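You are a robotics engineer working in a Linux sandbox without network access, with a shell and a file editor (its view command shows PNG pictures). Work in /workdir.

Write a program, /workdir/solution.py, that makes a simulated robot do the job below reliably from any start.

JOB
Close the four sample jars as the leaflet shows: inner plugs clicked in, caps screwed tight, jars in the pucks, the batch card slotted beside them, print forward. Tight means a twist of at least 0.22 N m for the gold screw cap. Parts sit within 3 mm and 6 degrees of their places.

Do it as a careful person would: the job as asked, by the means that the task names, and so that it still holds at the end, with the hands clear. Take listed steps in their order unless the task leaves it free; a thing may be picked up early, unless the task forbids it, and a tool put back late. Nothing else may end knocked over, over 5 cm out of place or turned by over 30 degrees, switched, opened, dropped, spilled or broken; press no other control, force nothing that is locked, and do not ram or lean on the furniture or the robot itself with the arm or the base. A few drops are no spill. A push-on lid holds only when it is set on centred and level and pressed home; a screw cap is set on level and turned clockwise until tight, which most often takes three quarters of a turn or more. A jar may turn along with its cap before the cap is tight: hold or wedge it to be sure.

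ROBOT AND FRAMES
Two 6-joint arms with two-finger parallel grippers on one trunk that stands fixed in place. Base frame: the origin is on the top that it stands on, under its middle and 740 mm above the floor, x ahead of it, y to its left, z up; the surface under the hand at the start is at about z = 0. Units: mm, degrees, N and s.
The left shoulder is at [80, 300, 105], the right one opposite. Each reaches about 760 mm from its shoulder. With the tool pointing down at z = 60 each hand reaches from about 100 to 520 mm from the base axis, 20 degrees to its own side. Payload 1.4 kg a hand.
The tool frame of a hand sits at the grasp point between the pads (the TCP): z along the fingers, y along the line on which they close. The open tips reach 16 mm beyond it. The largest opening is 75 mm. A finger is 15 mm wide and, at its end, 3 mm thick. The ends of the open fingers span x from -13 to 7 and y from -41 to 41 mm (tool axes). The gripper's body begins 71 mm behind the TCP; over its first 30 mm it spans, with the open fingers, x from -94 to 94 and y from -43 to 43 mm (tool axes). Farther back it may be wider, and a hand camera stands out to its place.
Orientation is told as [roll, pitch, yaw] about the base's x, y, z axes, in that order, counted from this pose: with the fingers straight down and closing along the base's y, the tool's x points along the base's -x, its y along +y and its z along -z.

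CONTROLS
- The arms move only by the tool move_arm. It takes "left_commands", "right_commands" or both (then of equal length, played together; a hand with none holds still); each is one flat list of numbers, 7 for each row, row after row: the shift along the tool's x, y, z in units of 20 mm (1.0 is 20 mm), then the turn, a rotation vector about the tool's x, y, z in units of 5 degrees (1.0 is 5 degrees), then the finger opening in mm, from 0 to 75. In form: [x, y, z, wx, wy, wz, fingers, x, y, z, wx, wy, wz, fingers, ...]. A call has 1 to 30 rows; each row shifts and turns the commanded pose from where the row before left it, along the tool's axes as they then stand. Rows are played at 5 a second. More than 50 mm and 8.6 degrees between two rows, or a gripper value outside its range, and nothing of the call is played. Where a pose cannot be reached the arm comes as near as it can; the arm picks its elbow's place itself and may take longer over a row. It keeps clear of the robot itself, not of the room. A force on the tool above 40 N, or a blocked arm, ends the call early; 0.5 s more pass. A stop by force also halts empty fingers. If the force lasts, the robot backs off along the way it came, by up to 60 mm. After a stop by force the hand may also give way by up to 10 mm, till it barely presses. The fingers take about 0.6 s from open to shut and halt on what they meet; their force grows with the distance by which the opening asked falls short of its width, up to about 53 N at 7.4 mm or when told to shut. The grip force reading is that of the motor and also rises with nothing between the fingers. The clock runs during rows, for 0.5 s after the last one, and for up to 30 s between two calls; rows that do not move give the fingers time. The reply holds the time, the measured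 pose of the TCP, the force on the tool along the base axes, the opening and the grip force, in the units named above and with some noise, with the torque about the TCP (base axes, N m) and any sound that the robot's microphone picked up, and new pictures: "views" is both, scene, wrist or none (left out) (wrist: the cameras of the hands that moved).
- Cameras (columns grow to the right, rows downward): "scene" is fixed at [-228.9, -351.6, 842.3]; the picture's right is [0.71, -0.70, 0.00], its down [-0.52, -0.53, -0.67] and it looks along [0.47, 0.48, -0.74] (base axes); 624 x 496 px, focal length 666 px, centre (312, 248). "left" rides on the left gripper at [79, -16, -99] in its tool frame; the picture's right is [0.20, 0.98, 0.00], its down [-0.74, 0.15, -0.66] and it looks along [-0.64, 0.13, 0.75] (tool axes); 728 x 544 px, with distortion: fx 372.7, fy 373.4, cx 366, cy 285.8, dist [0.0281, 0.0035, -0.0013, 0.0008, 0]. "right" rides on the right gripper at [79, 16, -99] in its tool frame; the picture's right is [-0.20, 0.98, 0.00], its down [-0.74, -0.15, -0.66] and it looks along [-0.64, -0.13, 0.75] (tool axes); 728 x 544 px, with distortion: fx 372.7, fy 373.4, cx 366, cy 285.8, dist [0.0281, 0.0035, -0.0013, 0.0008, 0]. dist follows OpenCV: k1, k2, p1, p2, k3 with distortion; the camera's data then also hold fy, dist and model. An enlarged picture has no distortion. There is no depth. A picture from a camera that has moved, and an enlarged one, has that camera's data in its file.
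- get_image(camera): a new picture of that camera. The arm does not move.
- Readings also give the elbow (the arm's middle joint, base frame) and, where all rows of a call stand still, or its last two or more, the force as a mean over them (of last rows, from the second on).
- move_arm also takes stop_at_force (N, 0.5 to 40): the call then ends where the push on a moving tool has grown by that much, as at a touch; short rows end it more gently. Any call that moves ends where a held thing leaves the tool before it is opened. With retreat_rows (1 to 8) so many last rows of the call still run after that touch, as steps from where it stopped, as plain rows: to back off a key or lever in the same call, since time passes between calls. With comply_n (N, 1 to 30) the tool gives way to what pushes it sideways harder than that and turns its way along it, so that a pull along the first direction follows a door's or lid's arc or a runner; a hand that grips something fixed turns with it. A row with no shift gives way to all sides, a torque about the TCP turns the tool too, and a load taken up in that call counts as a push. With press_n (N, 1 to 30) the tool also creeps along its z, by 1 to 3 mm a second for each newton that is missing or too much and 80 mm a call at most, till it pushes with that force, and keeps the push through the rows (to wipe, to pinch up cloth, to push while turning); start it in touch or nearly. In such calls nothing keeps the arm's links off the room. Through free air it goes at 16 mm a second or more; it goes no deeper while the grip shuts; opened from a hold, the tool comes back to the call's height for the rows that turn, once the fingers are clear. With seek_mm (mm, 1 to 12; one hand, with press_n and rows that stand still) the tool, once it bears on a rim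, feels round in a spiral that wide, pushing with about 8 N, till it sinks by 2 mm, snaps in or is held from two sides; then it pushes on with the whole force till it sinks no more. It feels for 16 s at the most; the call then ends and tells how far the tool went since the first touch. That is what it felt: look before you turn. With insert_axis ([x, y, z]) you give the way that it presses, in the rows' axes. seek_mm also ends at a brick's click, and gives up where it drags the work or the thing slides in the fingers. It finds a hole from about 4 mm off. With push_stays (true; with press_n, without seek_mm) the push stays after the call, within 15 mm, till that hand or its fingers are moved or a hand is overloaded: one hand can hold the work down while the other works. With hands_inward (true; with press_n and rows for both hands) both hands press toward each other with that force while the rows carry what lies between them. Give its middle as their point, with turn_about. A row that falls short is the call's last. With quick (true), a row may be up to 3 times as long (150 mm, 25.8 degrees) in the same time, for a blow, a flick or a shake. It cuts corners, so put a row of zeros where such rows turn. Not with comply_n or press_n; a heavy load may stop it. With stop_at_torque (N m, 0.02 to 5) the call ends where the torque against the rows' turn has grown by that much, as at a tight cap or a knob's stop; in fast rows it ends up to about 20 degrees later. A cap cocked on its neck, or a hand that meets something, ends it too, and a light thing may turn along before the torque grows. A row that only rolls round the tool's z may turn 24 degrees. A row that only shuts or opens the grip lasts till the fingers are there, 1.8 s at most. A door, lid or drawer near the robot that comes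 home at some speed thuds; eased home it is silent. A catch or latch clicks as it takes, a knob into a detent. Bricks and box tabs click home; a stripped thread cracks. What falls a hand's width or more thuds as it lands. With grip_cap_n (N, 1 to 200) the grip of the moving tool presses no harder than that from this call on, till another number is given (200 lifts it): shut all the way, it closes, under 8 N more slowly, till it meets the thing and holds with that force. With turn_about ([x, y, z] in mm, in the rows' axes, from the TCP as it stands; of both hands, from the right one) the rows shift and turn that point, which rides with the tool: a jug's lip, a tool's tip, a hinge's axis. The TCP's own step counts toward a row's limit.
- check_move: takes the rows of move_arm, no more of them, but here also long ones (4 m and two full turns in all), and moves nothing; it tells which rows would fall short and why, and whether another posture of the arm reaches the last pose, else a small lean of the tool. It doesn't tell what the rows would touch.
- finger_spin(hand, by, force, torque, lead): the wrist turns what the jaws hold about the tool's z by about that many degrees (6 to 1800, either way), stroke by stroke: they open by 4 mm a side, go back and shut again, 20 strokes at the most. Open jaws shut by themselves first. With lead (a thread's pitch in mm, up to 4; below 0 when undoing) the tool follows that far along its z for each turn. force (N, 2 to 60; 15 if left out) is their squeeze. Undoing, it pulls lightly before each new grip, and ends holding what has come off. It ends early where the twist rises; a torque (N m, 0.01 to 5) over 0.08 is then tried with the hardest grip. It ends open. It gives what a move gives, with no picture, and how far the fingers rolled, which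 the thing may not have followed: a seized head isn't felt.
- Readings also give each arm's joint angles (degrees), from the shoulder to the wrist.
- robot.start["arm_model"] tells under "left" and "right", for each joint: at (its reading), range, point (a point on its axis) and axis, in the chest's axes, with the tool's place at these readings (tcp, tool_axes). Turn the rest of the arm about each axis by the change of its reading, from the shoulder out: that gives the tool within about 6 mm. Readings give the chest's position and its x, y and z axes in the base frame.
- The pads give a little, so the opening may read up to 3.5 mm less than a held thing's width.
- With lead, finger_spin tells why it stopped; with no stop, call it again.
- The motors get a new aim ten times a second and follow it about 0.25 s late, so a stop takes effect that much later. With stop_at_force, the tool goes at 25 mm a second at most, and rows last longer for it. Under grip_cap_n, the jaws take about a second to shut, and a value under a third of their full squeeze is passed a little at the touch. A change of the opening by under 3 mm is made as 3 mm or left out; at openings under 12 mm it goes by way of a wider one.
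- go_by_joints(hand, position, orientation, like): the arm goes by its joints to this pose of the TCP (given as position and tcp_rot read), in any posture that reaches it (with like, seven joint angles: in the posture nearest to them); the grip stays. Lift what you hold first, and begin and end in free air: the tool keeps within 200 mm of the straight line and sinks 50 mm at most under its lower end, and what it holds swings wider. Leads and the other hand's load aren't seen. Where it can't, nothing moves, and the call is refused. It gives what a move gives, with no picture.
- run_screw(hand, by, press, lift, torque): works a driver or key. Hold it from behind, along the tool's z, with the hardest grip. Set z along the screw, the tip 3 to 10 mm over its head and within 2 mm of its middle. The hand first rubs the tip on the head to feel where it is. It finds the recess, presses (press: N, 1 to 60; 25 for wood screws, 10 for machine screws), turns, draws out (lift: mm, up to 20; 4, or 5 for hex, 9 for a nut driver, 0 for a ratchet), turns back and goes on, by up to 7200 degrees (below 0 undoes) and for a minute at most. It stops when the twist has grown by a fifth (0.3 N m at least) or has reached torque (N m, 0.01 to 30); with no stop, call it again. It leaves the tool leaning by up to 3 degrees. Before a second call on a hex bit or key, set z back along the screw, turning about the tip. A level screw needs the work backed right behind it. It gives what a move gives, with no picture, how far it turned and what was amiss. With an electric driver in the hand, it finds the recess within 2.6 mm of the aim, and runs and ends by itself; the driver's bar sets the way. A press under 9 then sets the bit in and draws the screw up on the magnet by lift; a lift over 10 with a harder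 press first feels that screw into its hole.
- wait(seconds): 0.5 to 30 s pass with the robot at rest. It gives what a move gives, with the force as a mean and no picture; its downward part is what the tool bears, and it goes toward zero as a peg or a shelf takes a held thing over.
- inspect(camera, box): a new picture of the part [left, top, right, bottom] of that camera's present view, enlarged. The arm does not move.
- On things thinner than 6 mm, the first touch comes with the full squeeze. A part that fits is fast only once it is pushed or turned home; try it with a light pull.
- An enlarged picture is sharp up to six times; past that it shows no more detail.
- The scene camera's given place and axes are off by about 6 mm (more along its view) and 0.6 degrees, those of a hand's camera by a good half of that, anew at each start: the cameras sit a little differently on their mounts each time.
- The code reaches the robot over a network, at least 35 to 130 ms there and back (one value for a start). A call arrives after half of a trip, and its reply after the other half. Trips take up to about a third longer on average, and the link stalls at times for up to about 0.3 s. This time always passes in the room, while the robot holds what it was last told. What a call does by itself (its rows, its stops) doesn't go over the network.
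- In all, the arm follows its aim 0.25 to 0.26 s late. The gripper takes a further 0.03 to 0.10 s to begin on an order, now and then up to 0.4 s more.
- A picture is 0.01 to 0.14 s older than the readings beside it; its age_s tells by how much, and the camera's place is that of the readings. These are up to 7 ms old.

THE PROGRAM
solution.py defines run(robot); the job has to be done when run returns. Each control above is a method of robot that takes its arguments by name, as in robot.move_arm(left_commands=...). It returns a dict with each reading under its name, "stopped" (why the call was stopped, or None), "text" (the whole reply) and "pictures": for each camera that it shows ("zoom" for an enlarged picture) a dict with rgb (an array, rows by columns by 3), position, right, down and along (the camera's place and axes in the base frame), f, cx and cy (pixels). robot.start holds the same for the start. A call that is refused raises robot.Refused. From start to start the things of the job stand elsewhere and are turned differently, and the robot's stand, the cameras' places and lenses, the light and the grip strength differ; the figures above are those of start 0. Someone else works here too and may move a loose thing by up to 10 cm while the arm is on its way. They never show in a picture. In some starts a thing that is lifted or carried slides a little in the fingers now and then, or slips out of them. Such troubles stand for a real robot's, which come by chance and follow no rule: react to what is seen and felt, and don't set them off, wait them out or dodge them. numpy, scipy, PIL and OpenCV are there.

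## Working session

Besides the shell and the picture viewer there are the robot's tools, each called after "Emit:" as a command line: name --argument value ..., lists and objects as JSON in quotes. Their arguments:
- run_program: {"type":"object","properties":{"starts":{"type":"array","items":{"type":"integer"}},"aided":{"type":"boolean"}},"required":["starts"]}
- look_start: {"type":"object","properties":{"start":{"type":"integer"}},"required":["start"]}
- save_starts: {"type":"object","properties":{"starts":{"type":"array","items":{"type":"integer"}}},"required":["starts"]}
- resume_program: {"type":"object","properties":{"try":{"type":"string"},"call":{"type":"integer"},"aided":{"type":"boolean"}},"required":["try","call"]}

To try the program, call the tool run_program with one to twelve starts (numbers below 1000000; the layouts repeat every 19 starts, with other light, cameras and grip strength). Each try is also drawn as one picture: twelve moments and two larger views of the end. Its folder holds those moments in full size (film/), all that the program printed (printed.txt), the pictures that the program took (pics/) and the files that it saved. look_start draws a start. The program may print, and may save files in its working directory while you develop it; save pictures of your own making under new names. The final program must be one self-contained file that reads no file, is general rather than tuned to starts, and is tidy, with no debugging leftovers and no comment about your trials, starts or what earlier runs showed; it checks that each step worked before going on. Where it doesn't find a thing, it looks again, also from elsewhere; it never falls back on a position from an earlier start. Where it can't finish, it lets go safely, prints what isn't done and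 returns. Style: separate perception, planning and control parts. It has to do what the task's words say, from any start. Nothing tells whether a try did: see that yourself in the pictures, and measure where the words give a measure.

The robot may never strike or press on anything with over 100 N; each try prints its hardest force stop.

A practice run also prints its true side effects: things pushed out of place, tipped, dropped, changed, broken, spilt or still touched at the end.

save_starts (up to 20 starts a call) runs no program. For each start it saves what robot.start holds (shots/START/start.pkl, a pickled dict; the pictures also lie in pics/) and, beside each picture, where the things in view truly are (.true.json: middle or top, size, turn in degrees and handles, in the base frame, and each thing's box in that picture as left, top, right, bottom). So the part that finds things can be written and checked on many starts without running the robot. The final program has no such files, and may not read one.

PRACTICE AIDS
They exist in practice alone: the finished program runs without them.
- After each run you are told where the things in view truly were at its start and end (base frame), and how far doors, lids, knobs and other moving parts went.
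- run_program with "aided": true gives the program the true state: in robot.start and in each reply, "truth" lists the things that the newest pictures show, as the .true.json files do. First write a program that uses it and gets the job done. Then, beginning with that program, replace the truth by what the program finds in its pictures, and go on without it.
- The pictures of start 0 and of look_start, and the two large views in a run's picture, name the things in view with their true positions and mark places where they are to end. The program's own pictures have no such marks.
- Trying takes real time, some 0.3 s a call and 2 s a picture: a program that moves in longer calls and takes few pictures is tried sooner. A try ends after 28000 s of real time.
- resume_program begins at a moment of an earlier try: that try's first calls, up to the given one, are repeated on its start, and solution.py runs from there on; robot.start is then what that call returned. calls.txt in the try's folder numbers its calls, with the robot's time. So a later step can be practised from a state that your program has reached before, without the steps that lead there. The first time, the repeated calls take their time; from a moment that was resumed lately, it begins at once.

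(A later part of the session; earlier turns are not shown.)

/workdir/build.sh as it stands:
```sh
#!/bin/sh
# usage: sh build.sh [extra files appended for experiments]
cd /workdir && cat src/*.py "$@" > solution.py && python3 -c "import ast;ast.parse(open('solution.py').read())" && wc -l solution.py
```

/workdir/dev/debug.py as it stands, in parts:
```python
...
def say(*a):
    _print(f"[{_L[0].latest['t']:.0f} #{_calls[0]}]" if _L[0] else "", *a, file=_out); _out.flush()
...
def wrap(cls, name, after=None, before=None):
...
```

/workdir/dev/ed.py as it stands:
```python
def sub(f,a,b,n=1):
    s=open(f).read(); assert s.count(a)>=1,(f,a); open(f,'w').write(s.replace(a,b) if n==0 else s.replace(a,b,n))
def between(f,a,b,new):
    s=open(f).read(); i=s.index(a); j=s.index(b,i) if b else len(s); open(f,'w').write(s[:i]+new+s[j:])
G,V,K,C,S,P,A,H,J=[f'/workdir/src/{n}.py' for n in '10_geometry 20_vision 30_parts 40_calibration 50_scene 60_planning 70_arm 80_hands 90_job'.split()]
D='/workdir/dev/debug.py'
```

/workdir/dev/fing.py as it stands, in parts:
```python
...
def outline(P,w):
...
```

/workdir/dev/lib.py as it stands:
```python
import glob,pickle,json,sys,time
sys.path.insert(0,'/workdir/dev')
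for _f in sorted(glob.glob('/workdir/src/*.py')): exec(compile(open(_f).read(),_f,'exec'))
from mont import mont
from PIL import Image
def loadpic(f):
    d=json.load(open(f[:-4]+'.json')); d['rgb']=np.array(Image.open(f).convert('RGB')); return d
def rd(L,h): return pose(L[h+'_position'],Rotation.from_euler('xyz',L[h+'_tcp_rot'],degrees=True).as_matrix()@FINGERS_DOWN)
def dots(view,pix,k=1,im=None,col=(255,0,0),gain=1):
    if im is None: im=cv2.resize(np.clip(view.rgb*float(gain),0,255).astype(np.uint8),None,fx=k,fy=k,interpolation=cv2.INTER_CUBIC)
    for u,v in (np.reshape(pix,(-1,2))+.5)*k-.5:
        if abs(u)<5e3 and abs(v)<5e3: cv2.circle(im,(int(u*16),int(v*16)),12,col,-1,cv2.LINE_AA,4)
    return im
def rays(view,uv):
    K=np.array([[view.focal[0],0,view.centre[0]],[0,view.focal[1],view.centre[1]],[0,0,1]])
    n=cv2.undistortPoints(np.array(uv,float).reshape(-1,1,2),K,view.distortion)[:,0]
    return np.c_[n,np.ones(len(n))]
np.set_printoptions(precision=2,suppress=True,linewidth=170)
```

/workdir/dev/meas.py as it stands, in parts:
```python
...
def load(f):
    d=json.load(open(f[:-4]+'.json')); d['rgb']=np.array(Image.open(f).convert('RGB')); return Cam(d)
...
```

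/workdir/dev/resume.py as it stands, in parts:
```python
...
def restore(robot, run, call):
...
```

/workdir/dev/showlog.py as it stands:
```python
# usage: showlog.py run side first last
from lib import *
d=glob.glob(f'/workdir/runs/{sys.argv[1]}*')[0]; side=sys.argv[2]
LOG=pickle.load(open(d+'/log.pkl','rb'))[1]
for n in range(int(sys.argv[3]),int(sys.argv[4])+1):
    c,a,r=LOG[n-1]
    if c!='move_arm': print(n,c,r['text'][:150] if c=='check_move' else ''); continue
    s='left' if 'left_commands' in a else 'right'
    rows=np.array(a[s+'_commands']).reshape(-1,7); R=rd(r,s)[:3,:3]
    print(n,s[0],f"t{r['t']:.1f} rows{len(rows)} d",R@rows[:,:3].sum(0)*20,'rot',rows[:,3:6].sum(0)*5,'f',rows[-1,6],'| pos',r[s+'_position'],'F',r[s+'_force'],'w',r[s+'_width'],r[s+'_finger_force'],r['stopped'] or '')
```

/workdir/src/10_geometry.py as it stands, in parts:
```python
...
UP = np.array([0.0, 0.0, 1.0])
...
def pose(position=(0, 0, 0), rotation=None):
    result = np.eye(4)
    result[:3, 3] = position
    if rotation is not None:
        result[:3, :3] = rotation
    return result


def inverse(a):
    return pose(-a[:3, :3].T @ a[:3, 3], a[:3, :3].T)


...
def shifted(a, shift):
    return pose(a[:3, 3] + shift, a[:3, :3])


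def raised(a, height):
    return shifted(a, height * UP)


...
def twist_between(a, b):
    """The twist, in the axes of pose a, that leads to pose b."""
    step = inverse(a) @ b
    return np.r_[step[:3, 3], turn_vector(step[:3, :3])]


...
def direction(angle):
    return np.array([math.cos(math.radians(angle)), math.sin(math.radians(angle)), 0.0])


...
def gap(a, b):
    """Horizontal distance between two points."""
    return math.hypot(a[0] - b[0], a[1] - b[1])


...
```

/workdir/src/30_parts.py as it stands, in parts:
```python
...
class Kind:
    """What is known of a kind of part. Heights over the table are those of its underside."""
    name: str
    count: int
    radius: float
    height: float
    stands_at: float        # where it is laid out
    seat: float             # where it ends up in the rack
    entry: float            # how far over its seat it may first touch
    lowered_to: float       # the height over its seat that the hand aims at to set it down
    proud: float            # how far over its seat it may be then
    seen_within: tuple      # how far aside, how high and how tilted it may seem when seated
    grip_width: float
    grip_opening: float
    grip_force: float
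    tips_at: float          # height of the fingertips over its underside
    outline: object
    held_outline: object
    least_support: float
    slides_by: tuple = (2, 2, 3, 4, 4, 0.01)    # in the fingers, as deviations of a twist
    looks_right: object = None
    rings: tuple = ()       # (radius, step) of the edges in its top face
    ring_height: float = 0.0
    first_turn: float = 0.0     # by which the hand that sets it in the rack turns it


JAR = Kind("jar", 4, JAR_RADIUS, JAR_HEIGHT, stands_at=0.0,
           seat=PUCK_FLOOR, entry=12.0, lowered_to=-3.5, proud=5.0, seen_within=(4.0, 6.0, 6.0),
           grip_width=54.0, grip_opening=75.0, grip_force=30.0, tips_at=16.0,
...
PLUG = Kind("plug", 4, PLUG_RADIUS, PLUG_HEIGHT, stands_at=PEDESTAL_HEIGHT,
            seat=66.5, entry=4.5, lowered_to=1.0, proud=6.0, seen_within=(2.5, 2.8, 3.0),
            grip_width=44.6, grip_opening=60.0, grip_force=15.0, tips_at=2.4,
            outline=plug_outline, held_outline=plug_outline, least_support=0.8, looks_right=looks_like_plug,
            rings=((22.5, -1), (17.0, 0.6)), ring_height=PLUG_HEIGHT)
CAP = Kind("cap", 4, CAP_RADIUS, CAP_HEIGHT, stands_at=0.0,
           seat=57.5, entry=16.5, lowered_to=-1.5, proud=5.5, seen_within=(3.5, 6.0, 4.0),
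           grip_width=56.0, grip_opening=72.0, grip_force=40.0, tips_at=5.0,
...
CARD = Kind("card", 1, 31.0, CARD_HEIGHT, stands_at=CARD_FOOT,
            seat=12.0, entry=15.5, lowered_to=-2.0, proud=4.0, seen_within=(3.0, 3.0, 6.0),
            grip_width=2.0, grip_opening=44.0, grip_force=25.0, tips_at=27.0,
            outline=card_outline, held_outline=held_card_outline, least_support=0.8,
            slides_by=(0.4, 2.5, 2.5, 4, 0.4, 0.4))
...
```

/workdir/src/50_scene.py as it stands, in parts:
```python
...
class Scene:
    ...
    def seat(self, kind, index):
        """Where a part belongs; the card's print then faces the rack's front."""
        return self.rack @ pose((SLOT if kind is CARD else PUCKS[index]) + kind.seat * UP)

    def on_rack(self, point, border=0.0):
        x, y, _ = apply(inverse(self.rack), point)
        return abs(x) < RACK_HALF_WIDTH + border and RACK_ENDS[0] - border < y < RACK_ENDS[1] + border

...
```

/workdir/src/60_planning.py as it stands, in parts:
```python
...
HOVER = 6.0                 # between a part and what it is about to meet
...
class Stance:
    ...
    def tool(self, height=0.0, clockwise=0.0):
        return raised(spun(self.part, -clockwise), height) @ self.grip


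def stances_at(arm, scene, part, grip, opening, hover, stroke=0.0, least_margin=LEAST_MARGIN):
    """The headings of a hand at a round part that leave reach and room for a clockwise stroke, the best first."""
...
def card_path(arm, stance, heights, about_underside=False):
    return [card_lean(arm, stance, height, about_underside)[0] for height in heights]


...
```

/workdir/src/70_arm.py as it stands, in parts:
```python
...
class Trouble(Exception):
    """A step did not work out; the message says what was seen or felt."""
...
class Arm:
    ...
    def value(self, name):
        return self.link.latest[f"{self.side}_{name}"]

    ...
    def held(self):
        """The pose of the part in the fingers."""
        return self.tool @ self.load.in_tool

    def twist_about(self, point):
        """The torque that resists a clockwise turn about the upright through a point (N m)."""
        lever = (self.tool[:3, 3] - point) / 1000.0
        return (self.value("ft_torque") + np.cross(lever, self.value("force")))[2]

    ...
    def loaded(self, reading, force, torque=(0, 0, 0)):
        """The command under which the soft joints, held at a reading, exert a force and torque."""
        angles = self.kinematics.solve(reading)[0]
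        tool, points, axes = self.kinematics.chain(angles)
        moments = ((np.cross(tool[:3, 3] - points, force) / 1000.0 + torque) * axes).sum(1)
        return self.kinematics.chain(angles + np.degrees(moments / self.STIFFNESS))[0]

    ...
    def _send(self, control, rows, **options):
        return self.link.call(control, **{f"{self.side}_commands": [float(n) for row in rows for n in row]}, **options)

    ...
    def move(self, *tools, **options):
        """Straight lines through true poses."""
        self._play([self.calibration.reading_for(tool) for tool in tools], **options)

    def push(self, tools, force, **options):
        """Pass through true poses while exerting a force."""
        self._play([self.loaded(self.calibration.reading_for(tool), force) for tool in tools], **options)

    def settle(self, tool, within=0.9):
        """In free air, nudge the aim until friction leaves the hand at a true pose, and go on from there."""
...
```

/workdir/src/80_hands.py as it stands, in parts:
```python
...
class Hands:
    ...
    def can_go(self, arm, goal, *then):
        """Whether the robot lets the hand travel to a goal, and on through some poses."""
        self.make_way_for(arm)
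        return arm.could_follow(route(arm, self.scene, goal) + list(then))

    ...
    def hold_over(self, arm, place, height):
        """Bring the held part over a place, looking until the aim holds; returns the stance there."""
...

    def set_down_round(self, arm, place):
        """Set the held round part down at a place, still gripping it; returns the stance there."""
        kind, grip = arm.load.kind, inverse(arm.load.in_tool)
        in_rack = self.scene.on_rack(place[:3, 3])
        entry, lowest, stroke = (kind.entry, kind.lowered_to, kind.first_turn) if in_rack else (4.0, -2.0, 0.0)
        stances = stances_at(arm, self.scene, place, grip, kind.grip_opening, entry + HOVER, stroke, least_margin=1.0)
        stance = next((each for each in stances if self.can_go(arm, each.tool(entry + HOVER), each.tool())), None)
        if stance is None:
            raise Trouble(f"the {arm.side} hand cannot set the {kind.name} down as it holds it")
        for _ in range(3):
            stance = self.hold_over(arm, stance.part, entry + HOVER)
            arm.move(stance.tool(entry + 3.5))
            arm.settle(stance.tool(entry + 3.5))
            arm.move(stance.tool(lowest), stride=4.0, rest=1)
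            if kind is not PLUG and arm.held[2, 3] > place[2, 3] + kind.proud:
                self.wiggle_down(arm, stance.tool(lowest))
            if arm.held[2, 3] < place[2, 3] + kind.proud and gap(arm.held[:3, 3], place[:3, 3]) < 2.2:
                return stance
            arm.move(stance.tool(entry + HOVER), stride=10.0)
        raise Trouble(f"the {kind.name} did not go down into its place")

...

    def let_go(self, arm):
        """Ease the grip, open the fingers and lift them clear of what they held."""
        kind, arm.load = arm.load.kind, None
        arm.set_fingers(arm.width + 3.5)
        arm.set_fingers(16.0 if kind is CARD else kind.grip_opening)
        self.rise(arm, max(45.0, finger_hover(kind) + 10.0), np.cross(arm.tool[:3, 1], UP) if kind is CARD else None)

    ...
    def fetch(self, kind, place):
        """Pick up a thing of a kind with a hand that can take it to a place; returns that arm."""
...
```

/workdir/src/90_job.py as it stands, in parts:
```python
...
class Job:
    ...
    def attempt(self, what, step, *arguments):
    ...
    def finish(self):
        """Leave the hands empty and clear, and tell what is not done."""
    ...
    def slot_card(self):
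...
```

```bash
cd /workdir/dev && python3 - <<'E'
from ed import *
between(H,'    def set_down_round','    def let_go','''    def lower_into(self, arm, place, over, *way_in):
        """Lower the held part from just over a place; tells whether it got there."""
        kind = arm.load.kind
        arm.move(over, stride=10.0)
        arm.settle(over)
        arm.move(*way_in, stride=4.0, rest=1)
        for radius in kind.wiggles:
            if arm.held[2, 3] > place[2, 3] + kind.proud:
                self.wiggle_down(arm, way_in[-1], radius)
        return arm.held[2, 3] < place[2, 3] + kind.proud and gap(arm.held[:3, 3], place[:3, 3]) < kind.play

    def wiggle_down(self, arm, tool, radius):
        """Bear down lightly and circle, so that what has caught on a rim finds its way in."""
        lightly = raised(tool, max(0.0, arm.tool[2, 3] - tool[2, 3] - 7.0))
        arm.move(*(shifted(lightly, radius * direction(angle)) for angle in range(0, 361, 45)), stride=1.5)
        arm.move(tool, stride=4.0, rest=1)

    def set_down_round(self, arm, place):
        """Set the held round part down at a place, still gripping it; returns the stance there."""
        kind, grip = arm.load.kind, inverse(arm.load.in_tool)
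        in_rack = self.scene.on_rack(place[:3, 3])
        entry, lowest, stroke = (kind.entry, kind.lowered_to, kind.first_turn) if in_rack else (4.0, -2.0, 0.0)
        stances = stances_at(arm, self.scene, place, grip, kind.grip_opening, entry + HOVER, stroke, least_margin=1.0)
        stance = next((each for each in stances if self.can_go(arm, each.tool(entry + HOVER), each.tool())), None)
        if stance is None:
            raise Trouble(f"the {arm.side} hand cannot set the {kind.name} down as it holds it")
        for _ in range(3):
            stance = self.hold_over(arm, stance.part, entry + HOVER)
            if self.lower_into(arm, place, stance.tool(entry + 3.5), stance.tool(lowest)):
                return stance
            arm.move(stance.tool(entry + HOVER), stride=10.0)
        raise Trouble(f"the {kind.name} did not go down into its place")

    def insert_card(self, arm, slot):
        for _ in range(3):
            stance = self.hold_over(arm, slot, CARD.entry + HOVER)
            if self.lower_into(arm, slot, *card_path(arm, stance, [CARD.entry + 3.5, 10.0, 5.0, CARD.lowered_to], True)):
                return
            arm.move(raised(arm.tool, CARD.entry + HOVER + slot[2, 3] - arm.held[2, 3]), stride=6.0)
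        raise Trouble("the card did not go into the slot")

''')
sub(K,'''    seen_within: tuple ''','''    play: float             # and how far aside
    wiggles: tuple          # radii of the circles that may free it where it catches
    seen_within: tuple ''')
sub(K,'proud=5.0, seen','proud=5.0, play=2.5, wiggles=(2.5, 4.0),\n           seen')
sub(K,'proud=6.0, seen','proud=6.0, play=2.2, wiggles=(),\n            seen')
sub(K,'proud=5.5, seen','proud=5.5, play=2.8, wiggles=(2.5, 4.0),\n           seen')
sub(K,'proud=4.0, seen','proud=4.0, play=3.5, wiggles=(2.0, 3.5),\n            seen')
E
cat > x_card.py <<'E'
@experiment
def _x(robot):
    job = restore(robot, "028_start32", 657); H = job.hands; slot = job.scene.seat(CARD, 0)
    arm = H.fetch(CARD, slot)
    for dx, dy in [(1.5, 0), (-1.5, 0), (3, 0), (-3, 0), (0, 1.5), (0, -1.5), (0, 3), (0, -3), (2, 2), (-2, -2), (2, -2), (-2, 2), (0, 0), (4.5, 0), (0, -4.5)]:
        stance = H.hold_over(arm, slot, CARD.entry + HOVER)
        stance.part = slot @ pose([dx, dy, 0])
        ok = H.lower_into(arm, slot, *card_path(arm, stance, [CARD.entry + 3.5, 10.0, 5.0, CARD.lowered_to], True))
        say("RESULT", dx, dy, ok, twist_between(slot, arm.held)[:3])
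        arm.move(raised(arm.tool, CARD.entry + HOVER + slot[2, 3] - arm.held[2, 3]), stride=6.0)
    job.slot_card(); job.finish()
E
cd .. && sh build.sh dev/debug.py dev/resume.py dev/x_card.py
```

```text
2140 solution.py
```

Emit:
resume_program --try "028_start32" --call 657 --aided true

```text
start 32: the program crashed; ended at 1410 s after 237 calls; force stops 0; side effects: sj card is still touched; picture: runs/035_start32/film.png
truly, at the start (base frame, mm): sample jar middle [295.0, 91.0, 21.0], turned -120.0 degrees; sample jar middle [303.0, 207.0, 21.0], turned -102.0 degrees; sample jar middle [119.0, 110.0, 21.0], turned 134.0 degrees; sample jar middle [296.0, -7.0, 21.0], turned 9.0 degrees; batch card middle [450.0, -233.0, 47.0], turned -112.0 degrees; white inner plug middle [276.0, 398.0, 24.0], turned -107.0 degrees; gold screw cap middle [182.0, -62.0, 11.0], turned 31.0 degrees; white inner plug middle [257.0, 335.0, 24.0], turned -107.0 degrees; gold screw cap middle [126.0, -173.0, 11.0], turned -26.0 degrees; white inner plug middle [339.0, 379.0, 24.0], turned -107.0 degrees; gold screw cap middle [276.0, -86.0, 11.0], turned -88.0 degrees; white inner plug middle [320.0, 316.0, 24.0], turned -107.0 degrees; gold screw cap middle [222.0, -180.0, 11.0], turned -98.0 degrees; card stand middle [450.0, -233.0, 14.0], turned -112.0 degrees; plug board middle [298.0, 357.0, 10.0], turned -107.0 degrees; leaflet middle [649.0, 95.0, 133.0], turned -89.0 degrees
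truly, at the end (base frame, mm): sample jar middle [421.0, 182.0, 51.0], turned 71.0 degrees; sample jar middle [419.0, 267.0, 51.0], turned 166.0 degrees; sample jar middle [419.0, 97.0, 51.0], turned 11.0 degrees; sample jar middle [420.0, 15.0, 51.0], turned 106.0 degrees; batch card middle [419.0, -71.0, 69.0], turned -90.0 degrees; gold screw cap middle [419.0, 267.0, 68.0], turned 67.0 degrees; gold screw cap middle [420.0, 15.0, 68.0], turned -148.0 degrees; gold screw cap middle [421.0, 182.0, 68.0], turned -87.0 degrees; gold screw cap middle [419.0, 97.0, 68.0], turned -60.0 degrees; card stand middle [450.0, -233.0, 14.0], turned -112.0 degrees; plug board middle [298.0, 357.0, 10.0], turned -107.0 degrees; leaflet middle [649.0, 95.0, 133.0], turned -89.0 degrees
Traceback (most recent call last):
  File "solution.py", line 2101, in run
    try: _run(robot)
         ~~~~^^^^^^^
  File "solution.py", line 2140, in _x
    job.slot_card(); job.finish()
    ~~~~~~~~~~~~~^^
  File "solution.py", line 1992, in slot_card
    self.hands.insert_card(arm, slot)
    ~~~~~~~~~~~~~~~~~~~~~~^^^^^^^^^^^
  File "solution.py", line 2040, in g
    r = f(*a, **k)
  File "solution.py", line 1696, in insert_card
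    raise Trouble("the card did not go into the slot")
<run_path>.Trouble: the card did not go into the slot
```

```bash
cd /workdir; grep -v "held" runs/035_start32/dev.txt | cut -c1-130 | tail -n +6
```

```text
[1037 #666]   tips at 26.7
[1047 #673]   WIGGLE
[1054 #675]   WIGGLE
[1061 #677] RESULT 1.5 0 False [ 1.4  0.8 13.4]
[1071 #687]   WIGGLE
[1078 #689]   WIGGLE
[1084 #691] RESULT -1.5 0 False [ 0.4  2.  13.3]
[1098 #704]   WIGGLE
[1104 #706]   WIGGLE
[1111 #708] RESULT 3 0 False [ 5.1  0.8 15.2]
[1121 #717] RESULT -3 0 True [-1.4  1.4  1.1]
[1132 #727]   WIGGLE
[1138 #729]   WIGGLE
[1145 #731] RESULT 0 1.5 False [ 0.4  2.6 13.3]
[1155 #740] RESULT 0 -1.5 True [-0.  -2.4  0.1]
[1164 #748]   WIGGLE
[1170 #750]   WIGGLE
[1177 #752] RESULT 0 3 False [ 0.8  3.6 13.5]
[1186 #760]   WIGGLE
[1193 #762]   WIGGLE
[1200 #764] RESULT 0 -3 False [ 1.1 -3.  13.5]
[1210 #774]   WIGGLE
[1217 #776]   WIGGLE
[1224 #778] RESULT 2 2 False [ 3.6  3.2 14.9]
[1234 #787] RESULT -2 -2 True [-0.8 -1.2  0.7]
[1243 #796] RESULT 2 -2 True [ 0.4 -2.7  0.2]
[1256 #809]   WIGGLE
[1263 #811]   WIGGLE
[1269 #813] RESULT -2 2 False [ 0.1  4.3 12.9]
[1278 #821]   WIGGLE
[1285 #823]   WIGGLE
[1291 #825] RESULT 0 0 False [ 0.2  1.7 12.6]
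[1300 #833]   WIGGLE
[1307 #835]   WIGGLE
[1314 #837] RESULT 4.5 0 False [ 7.1  1.3 15.1]
[1323 #846]   WIGGLE
[1330 #848]   WIGGLE
[1337 #850] RESULT 0 -4.5 False [ 1.5 -3.9 14.1]
[1347 #860]   WIGGLE
[1354 #862]   WIGGLE
[1369 #872]   WIGGLE
[1376 #874]   WIGGLE
[1395 #889]   WIGGLE
[1402 #891]   WIGGLE
[1410 #894] Traceback (most recent call last):
  File "solution.py", line 2101, in run
    try: _run(robot)
         ~~~~^^^^^^^
  File "solution.py", line 2140, in _x
    job.slot_card(); job.finish()
    ~~~~~~~~~~~~~^^
  File "solution.py", line 1992, in slot_card
    self.hands.insert_card(arm, slot)
    ~~~~~~~~~~~~~~~~~~~~~~^^^^^^^^^^^
  File "solution.py", line 2040, in g
    r = f(*a, **k)
  File "solution.py", line 1696, in insert_card
    raise Trouble("the card did not go into the slot")
<run_path>.Trouble: the card did not go into the slot

[1410 #894] END real 508
```

```bash
cd /workdir/dev && python3 showlog.py 035_start32 right 163 168 | cut -c1-170; cat > x_card.py <<'E'
@experiment
def _x(robot):
    job = restore(robot, "028_start32", 657); H = job.hands; slot = job.scene.seat(CARD, 0)
    arm = H.fetch(CARD, slot)
    for dx, dy in [(1.5, 0), (3, 0), (-3, 0), (0, 1.5), (0, 3), (0, -3), (2, 2), (-2, 2), (0, -4.5), (4.5, 0)]:
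        stance = H.hold_over(arm, slot, CARD.entry + HOVER)
        stance.part = slot @ pose([dx, dy, 0])
        over, *way_in = card_path(arm, stance, [CARD.entry + 3.5, 10.0, 5.0, CARD.lowered_to], True)
        arm.move(over, stride=10.0); arm.settle(over)
        arm.move(*way_in, stride=4.0, rest=1)
        first = twist_between(slot, arm.held); t0 = job.link.latest["t"]
        if arm.held[2, 3] > slot[2, 3] + CARD.proud:
            r = arm._send("move_arm", [[0] * 6 + [0.0]] * 3, press_n=6, seek_mm=4, insert_axis=[float(x) for x in -arm.tool[2, :3]])
            say("   F", arm.value("force"), "dt", job.link.latest["t"] - t0)
            arm.aim = arm.loaded(arm.reading, -6.0 * UP)
        say("RESULT", dx, dy, first[:3], "->", twist_between(slot, arm.held))
        goal = raised(arm.tool, CARD.entry + HOVER + 4 + slot[2, 3] - arm.held[2, 3])
        arm.move(goal, stride=6.0, rest=2); say("   aim error", arm.tool[:3, 3] - goal[:3, 3], twist_between(goal, arm.tool)[3:])
        arm.settle(goal)
E
cd .. && sh build.sh dev/debug.py dev/resume.py dev/x_card.py
```

```text
163 r t1276.1 rows1 d [ 0.36 -0.88  0.28] rot [0.02 0.09 0.07] f 0.0 | pos [417.5, -65.8, 82.0] F [0.7, 1.1, 0.7] w 1.3 29.2 
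164 r t1278.3 rows8 d [  0.46   0.54 -21.01] rot [0. 0. 0.] f 0.0 | pos [417.4, -65.8, 76.3] F [0.5, 0.1, 6.3] w 1.3 29.0 
165 r t1283.4 rows22 d [ 1.9  -0.11  7.74] rot [ 0.01  0.01 -0.  ] f 0.0 | pos [418.4, -65.5, 76.7] F [-1.7, -1.1, 1.1] w 1.3 28.8 
166 r t1284.7 rows3 d [-1.83  0.16 -7.79] rot [-0.   -0.01  0.  ] f 0.0 | pos [417.5, -65.3, 76.5] F [0.6, 0.5, 6.1] w 1.3 29.1 
167 r t1289.8 rows22 d [ 3.43 -0.09  7.95] rot [ 0.01  0.02 -0.  ] f 0.0 | pos [418.9, -65.4, 76.7] F [-2.3, -1.7, 1.5] w 1.3 29.3 
168 r t1291.2 rows4 d [-3.33  0.17 -8.02] rot [-0.01 -0.01  0.  ] f 0.0 | pos [417.5, -64.9, 76.1] F [0.3, 0.8, 5.8] w 1.3 29.0 
2148 solution.py
```

Emit:
resume_program --try "028_start32" --call 657 --aided true

```text
start 32: the program crashed; ended at 1119 s after 50 calls; force stops 0; side effects: sj card is still touched; picture: runs/036_start32/film.png
truly, at the start (base frame, mm): sample jar middle [295.0, 91.0, 21.0], turned -120.0 degrees; sample jar middle [303.0, 207.0, 21.0], turned -102.0 degrees; sample jar middle [119.0, 110.0, 21.0], turned 134.0 degrees; sample jar middle [296.0, -7.0, 21.0], turned 9.0 degrees; batch card middle [450.0, -233.0, 47.0], turned -112.0 degrees; white inner plug middle [276.0, 398.0, 24.0], turned -107.0 degrees; gold screw cap middle [182.0, -62.0, 11.0], turned 31.0 degrees; white inner plug middle [257.0, 335.0, 24.0], turned -107.0 degrees; gold screw cap middle [126.0, -173.0, 11.0], turned -26.0 degrees; white inner plug middle [339.0, 379.0, 24.0], turned -107.0 degrees; gold screw cap middle [276.0, -86.0, 11.0], turned -88.0 degrees; white inner plug middle [320.0, 316.0, 24.0], turned -107.0 degrees; gold screw cap middle [222.0, -180.0, 11.0], turned -98.0 degrees; card stand middle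 [450.0, -233.0, 14.0], turned -112.0 degrees; plug board middle [298.0, 357.0, 10.0], turned -107.0 degrees; leaflet middle [649.0, 95.0, 133.0], turned -89.0 degrees
truly, at the end (base frame, mm): sample jar middle [421.0, 182.0, 51.0], turned 71.0 degrees; sample jar middle [419.0, 267.0, 51.0], turned 166.0 degrees; sample jar middle [419.0, 97.0, 51.0], turned 11.0 degrees; sample jar middle [420.0, 15.0, 51.0], turned 106.0 degrees; batch card middle [425.0, -69.0, 85.0], turned -90.0 degrees; gold screw cap middle [419.0, 267.0, 68.0], turned 67.0 degrees; gold screw cap middle [420.0, 15.0, 68.0], turned -148.0 degrees; gold screw cap middle [421.0, 182.0, 68.0], turned -87.0 degrees; gold screw cap middle [419.0, 97.0, 68.0], turned -60.0 degrees; card stand middle [450.0, -233.0, 14.0], turned -112.0 degrees; plug board middle [298.0, 357.0, 10.0], turned -107.0 degrees; leaflet middle [649.0, 95.0, 133.0], turned -89.0 degrees
Traceback (most recent call last):
  File "solution.py", line 2101, in run
    try: _run(robot)
         ~~~~^^^^^^^
  File "solution.py", line 2148, in _x
    arm.settle(goal)
    ~~~~~~~~~~^^^^^^
  File "solution.py", line 1442, in settle
    raise Trouble(f"something is in the way of the {self.side} hand")
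<run_path>.Trouble: something is in the way of the right hand
```

```bash
cd /workdir; grep -v "held 0" runs/036_start32/dev.txt | cut -c1-230 | tail -n +6
```

```text
[1038 #666]   tips at 25.5
[1065 #674]    * the right tool went since the first touch: [0.3, 1.2, -0.2]
[1065 #674]    F [-1.7, -1.3, 8.3] dt 16.90000000000009
[1065 #674] RESULT 1.5 0 [ 1.2  0.8 13. ] -> [ 2.4  0.5 12.6  0.6 -0.2 -1.1]
[1067 #675]    aim error [ 6.6  3.2 -5.4] [ 1.5 -0.6 -0.5]
[1097 #690]    * the right tool went since the first touch: [0.5, 0.5, 0.0]
[1097 #690]    F [0.2, -0.4, 9.0] dt 16.799999999999955
[1097 #690] RESULT 3 0 [ 3.2  0.4 15.2] -> [ 3.9  1.8 14.7  0.6 -1.7  0. ]
[1100 #691]    aim error [ 6.7  3.5 -4.6] [ 1.2 -0.8 -0.5]
[1114 #704]    * the right tool went since the first touch: [2.0, 0.3, -15.4] / stopped in row 3 (right hand): it sank and bears again, or is held from two sides; the commanded pose is now the measured one
[1114 #704]    F [-0.3, 0.9, -0.7] dt 3.2999999999999545
[1114 #704] RESULT -3 0 [-2.9  0.  14.6] -> [-0.5 -0.6  0.5  0.3 -1.4 -0.1]
[1117 #705]    aim error [ 6.4  3.4 11.7] [ 2.3 -1.6 -0.4]
[1119 #707] Traceback (most recent call last):
  File "solution.py", line 2101, in run
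    try: _run(robot)
         ~~~~^^^^^^^
  File "solution.py", line 2148, in _x
    arm.settle(goal)
    ~~~~~~~~~~^^^^^^
  File "solution.py", line 1442, in settle
    raise Trouble(f"something is in the way of the {self.side} hand")
<run_path>.Trouble: something is in the way of the right hand

[1119 #707] END real 86
```

```bash
cd /workdir/dev && python3 - <<'E'
from ed import *
between(H,'    def lower_into','    def set_down_round','''    def lower_into(self, arm, place, over, *way_in):
        """Lower the held part from just over a place; tells whether it got there."""
        kind = arm.load.kind
        arm.move(over, stride=10.0)
        arm.settle(over)
        arm.move(*way_in, stride=4.0, rest=1)
        if kind is not PLUG and arm.held[2, 3] > place[2, 3] + kind.proud:
            self.wiggle_down(arm, place, way_in[-1])
        return arm.held[2, 3] < place[2, 3] + kind.proud and gap(arm.held[:3, 3], place[:3, 3]) < kind.play

    def wiggle_down(self, arm, place, tool):
        """Bear down on what has caught on a rim, and push it a little way to one side after another."""
        across, along = place[:3, 0], place[:3, 1]
        for side, force in itertools.product((-across, across, -along, along), (1.2, 2.2, 3.2)):
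            height = arm.tool[2, 3] - tool[2, 3]
            if height > 10.0 and (arm.held[:3, 3] - place[:3, 3]) @ side < 2.0:
                arm.push([raised(tool, height - 2.0)], force * side - 3.0 * UP, stride=6.0)
        arm.move(tool, stride=4.0, rest=1)

''')
sub(K,'''    wiggles: tuple          # radii of the circles that may free it where it catches
''','')
import re
s=open(K).read(); s=re.sub(r' wiggles=\(.*?\),\n +seen',' seen',s); open(K,'w').write(s)
E
cat > x_card.py <<'E'
@experiment
def _x(robot):
    job = restore(robot, "028_start32", 657); H = job.hands; slot = job.scene.seat(CARD, 0)
    arm = H.fetch(CARD, slot)
    for dx, dy in [(1.5, 0), (-1.5, 0), (3, 0), (-3, 0), (0, 1.5), (0, -1.5), (0, 3), (0, -3), (2, 2), (-2, -2), (2, -2), (-2, 2), (0, 0), (0, 0), (0, 0)]:
        stance = H.hold_over(arm, slot, CARD.entry + HOVER)
        stance.part = slot @ pose([dx, dy, 0]); n = _calls[0]
        ok = H.lower_into(arm, stance.part, *card_path(arm, stance, [CARD.entry + 3.5, 10.0, 5.0, CARD.lowered_to], True))
        say("RESULT", dx, dy, ok, twist_between(slot, arm.held)[:3], _calls[0] - n)
        arm.move(raised(arm.tool, CARD.entry + HOVER + slot[2, 3] - arm.held[2, 3]), stride=6.0)
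    job.attempt("card", job.slot_card); job.finish()
wrap(Arm, "push", lambda r, arm, tools, force, **k: say("      push", force, twist_between(_J[0].scene.seat(CARD, 0), arm.held)[:3]))
_J = []
wrap(Job, "__init__", lambda r, j, *a: _J.append(j))
E
cd .. && sh build.sh dev/debug.py dev/resume.py dev/x_card.py
```

```text
2140 solution.py
```

Emit:
resume_program --try "028_start32" --call 657 --aided true

```text
start 32: the program ran to its end; ended at 1298 s after 240 calls; force stops 0; side effects: none; picture: runs/037_start32/film.png
truly, at the start (base frame, mm): sample jar middle [295.0, 91.0, 21.0], turned -120.0 degrees; sample jar middle [303.0, 207.0, 21.0], turned -102.0 degrees; sample jar middle [119.0, 110.0, 21.0], turned 134.0 degrees; sample jar middle [296.0, -7.0, 21.0], turned 9.0 degrees; batch card middle [450.0, -233.0, 47.0], turned -112.0 degrees; white inner plug middle [276.0, 398.0, 24.0], turned -107.0 degrees; gold screw cap middle [182.0, -62.0, 11.0], turned 31.0 degrees; white inner plug middle [257.0, 335.0, 24.0], turned -107.0 degrees; gold screw cap middle [126.0, -173.0, 11.0], turned -26.0 degrees; white inner plug middle [339.0, 379.0, 24.0], turned -107.0 degrees; gold screw cap middle [276.0, -86.0, 11.0], turned -88.0 degrees; white inner plug middle [320.0, 316.0, 24.0], turned -107.0 degrees; gold screw cap middle [222.0, -180.0, 11.0], turned -98.0 degrees; card stand middle [450.0, -233.0, 14.0], turned -112.0 degrees; plug board middle [298.0, 357.0, 10.0], turned -107.0 degrees; leaflet middle [649.0, 95.0, 133.0], turned -89.0 degrees
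truly, at the end (base frame, mm): sample jar middle [421.0, 182.0, 51.0], turned 71.0 degrees; sample jar middle [419.0, 267.0, 51.0], turned 166.0 degrees; sample jar middle [419.0, 97.0, 51.0], turned 11.0 degrees; sample jar middle [420.0, 15.0, 51.0], turned 106.0 degrees; batch card middle [420.0, -71.0, 47.0], turned -90.0 degrees; gold screw cap middle [419.0, 267.0, 68.0], turned 67.0 degrees; gold screw cap middle [420.0, 15.0, 68.0], turned -148.0 degrees; gold screw cap middle [421.0, 182.0, 68.0], turned -87.0 degrees; gold screw cap middle [419.0, 97.0, 68.0], turned -60.0 degrees; plug board middle [298.0, 357.0, 10.0], turned -107.0 degrees; card stand middle [450.0, -233.0, 14.0], turned -112.0 degrees
```

```bash
cd /workdir; grep -v "held 0\|WIGGLE" runs/037_start32/dev.txt | cut -c1-100 | tail -n +6 | sed 's/^\[[0-9]* #[0-9]*\] *//' | tr -s ' ' | awk '/push/{printf "%s; ", substr($0,5); next}{print}' | cut -c1-520
```

```text
tips at 26.1
RESULT 1.5 0 True [ 0.2 -0.2 0.4] 2
RESULT -1.5 0 True [-1.5 0.9 0.8] 7
 [-1.2 0.1 -3. ] [ 2.5 1.7 15.7];  [-2.2 0.1 -3. ] [-3.6 1.3 13.6];  [ 1.2 -0.1 -3. ] [ 0.5 -2.4 2.5]; RESULT 3 0 False [-0.1 -1.9 0.1] 8
 [-1.2 0.1 -3. ] [-3.1 2.6 13.8];  [-2.2 0.1 -3. ] [-4.6 2. 13.8];  [-3.2 0.1 -3. ] [-5.3 2. 13.8];  [ 1.2 -0.1 -3. ] [-1.1 0.2 14. ];  [ 2.2 -0.1 -3. ] [ 2.1 0.9 14. ];  [-0.1 -1.2 -3. ] [-0.9 0.1 13.9];  [-0.1 -2.2 -3. ] [-1.7 -3.9 13. ];  [ 0.1 1.2 -3. ] [-2.2 2.6 5.3]; RESULT -3 0 True [-1.4 1.2 -0.1] 14
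 [-1.2 0.1 -3. ] [-3.1 2.7 13.4];  [ 1.2 -0.1 -3. ] [ 1.4 1.6 13.6];  [ 2.2 -0.1 -3. ] [ 1.9 1.2 13.7];  [ 3.2 -0.1 -3. ] [ 2.4 0.8 13.7];  [-0.1 -1.2 -3. ] [ 0. 0.4 13.6];  [-0.1 -2.2 -3. ] [-0.1 -1.3 13.7];  [ 0.1 1.2 -3. ] [-2.1 2.4 3.8]; RESULT 0 1.5 True [-0.8 1. 0.3] 16
RESULT 0 -1.5 True [-0.2 -1.1 1. ] 4
 [-1.2 0.1 -3. ] [-2. 4.4 14.4];  [ 1.2 -0.1 -3. ] [ 0.6 2. 13.9];  [ 2.2 -0.1 -3. ] [ 2.8 2.4 14.3];  [-0.1 -1.2 -3. ] [ 1.1 2.9 14.1];  [-0.1 -2.2 -3. ] [ 0.6 1.1 13.8];  [-0.1 -3.2 -3. ] [-1.3 -4.7 12.4];  [ 0.1 1.2 -3. ] [-1.4 2.2 1.9]; RESULT 0 3 True [-0.9 1.4 0.3] 15
 [-1.2 0.1 -3. ] [-2. -2.3 13.7];  [ 1.2 -0.1 -3. ] [ 0.5 -3.7 13.8];  [ 2.2 -0.1 -3. ] [ 1.9 -4.2 14.1];  [ 3.2 -0.1 -3. ] [ 2.4 -4.7 13.8];  [-0.1 -1.2 -3. ] [-1.1 -6.2 13.5];  [ 0.1 1.2 -3. ] [-1.7 -3.3 13.4];  [ 0.1 2.2 -3. ] [-1.3 -0.5 14. ]; RESULT 0 -3 False [-0.2 -2.4 13.5] 15
 [-1.2 0.1 -3. ] [-0.7 2.6 13.3];  [ 1.2 -0.1 -3. ] [ 1.4 1.7 13.4];  [ 2.2 -0.1 -3. ] [ 2.6 0.2 13.4];  [ 3.2 -0.1 -3. ] [ 3.2 -0.2 13.3];  [ 0.1 1.2 -3. ] [ 0.8 3.3 13.3];  [ 0.1 2.2 -3. ] [ 0.1 7.7 12.9]; RESULT 2 2 False [ 1.1 5.8 12.6] 13
RESULT -2 -2 True [-0.3 -2. 0.5] 8
RESULT 2 -2 True [ 0.7 -2.6 0.1] 3
 [-1.2 0.1 -3. ] [-3.3 3.1 13.6];  [-2.2 0.1 -3. ] [-3.7 3.4 13.8];  [-3.2 0.1 -3. ] [-4.7 3.3 13.4];  [ 1.2 -0.1 -3. ] [-0.3 1.4 13.5];  [ 2.2 -0.1 -3. ] [ 2.1 1.8 13.9];  [-0.1 -1.2 -3. ] [-0.3 2.3 13.7];  [-0.1 -2.2 -3. ] [-1. -1.3 13.8];  [ 0.1 1.2 -3. ] [-1.8 4.8 13.4]; RESULT -2 2 False [-0.8 3.6 12.9] 13
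RESULT 0 0 True [0.2 0.2 0.6] 4
RESULT 0 0 True [-0.2 0. -0.1] 5
 [-1.2 0.1 -3. ] [-1.9 1.8 13.7];  [-2.2 0.1 -3. ] [-3.4 1.4 13.3];  [ 1.2 -0.1 -3. ] [ 1.4 -0.2 13.3];  [ 2.2 -0.1 -3. ] [ 2.3 -0.1 13.6];  [-0.1 -1.2 -3. ] [ 0.8 -0.2 13.6];  [-0.1 -2.2 -3. ] [-1.4 -4.6 7.9]; RESULT 0 0 True [-1.2 -0.6 -0.1] 12
== card real 401
down [ 0.2 0.9 0.8 0.2 -0. -0.2] [0.5, 0.9, 0.8]
seated card 0.98/97 R0.79/214 [-0.4 0.8 -0.8 -0.4 1.2 -0.5] T[420, -71]z[12.0, 82.0]
END real 426
```

```bash
cd /workdir/dev && python3 - <<'E'
from ed import *
between(H,'    def lower_into','    def set_down_round','''    def lower_into(self, arm, place, over, *way_in):
        """Lower the held part from just over a place; tells whether it got there."""
        kind = arm.load.kind
        arm.move(over, stride=10.0)
        arm.settle(over)
        arm.move(*way_in, stride=4.0, rest=1)
        if kind is not PLUG and arm.stands_proud_of(place):
            self.wiggle_down(arm, place, way_in[-1])
        return not arm.stands_proud_of(place) and gap(arm.held[:3, 3], place[:3, 3]) < kind.play

    def wiggle_down(self, arm, place, tool):
        """Bear down on what has caught on a rim, and push it a little way to one side after another."""
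        across, along = place[:3, 0], place[:3, 1]
        for side, force in itertools.product((-across, across, -along, along), (1.2, 2.2, 3.2)):
            if arm.stands_proud_of(place) and (arm.held[:3, 3] - place[:3, 3]) @ side < 2.5:
                arm.push([raised(tool, arm.tool[2, 3] - tool[2, 3] - 2.0)], force * side - 3.0 * UP, stride=6.0)
        arm.move(tool, stride=4.0, rest=1)

''')
sub(A,'''    def twist_about''','''    def stands_proud_of(self, place):
        """Whether the part in the fingers is not yet down at a place."""
        return self.held[2, 3] > place[2, 3] + self.load.kind.proud

    def twist_about''')
E
cd .. && sh build.sh dev/debug.py
```

```text
2104 solution.py
```

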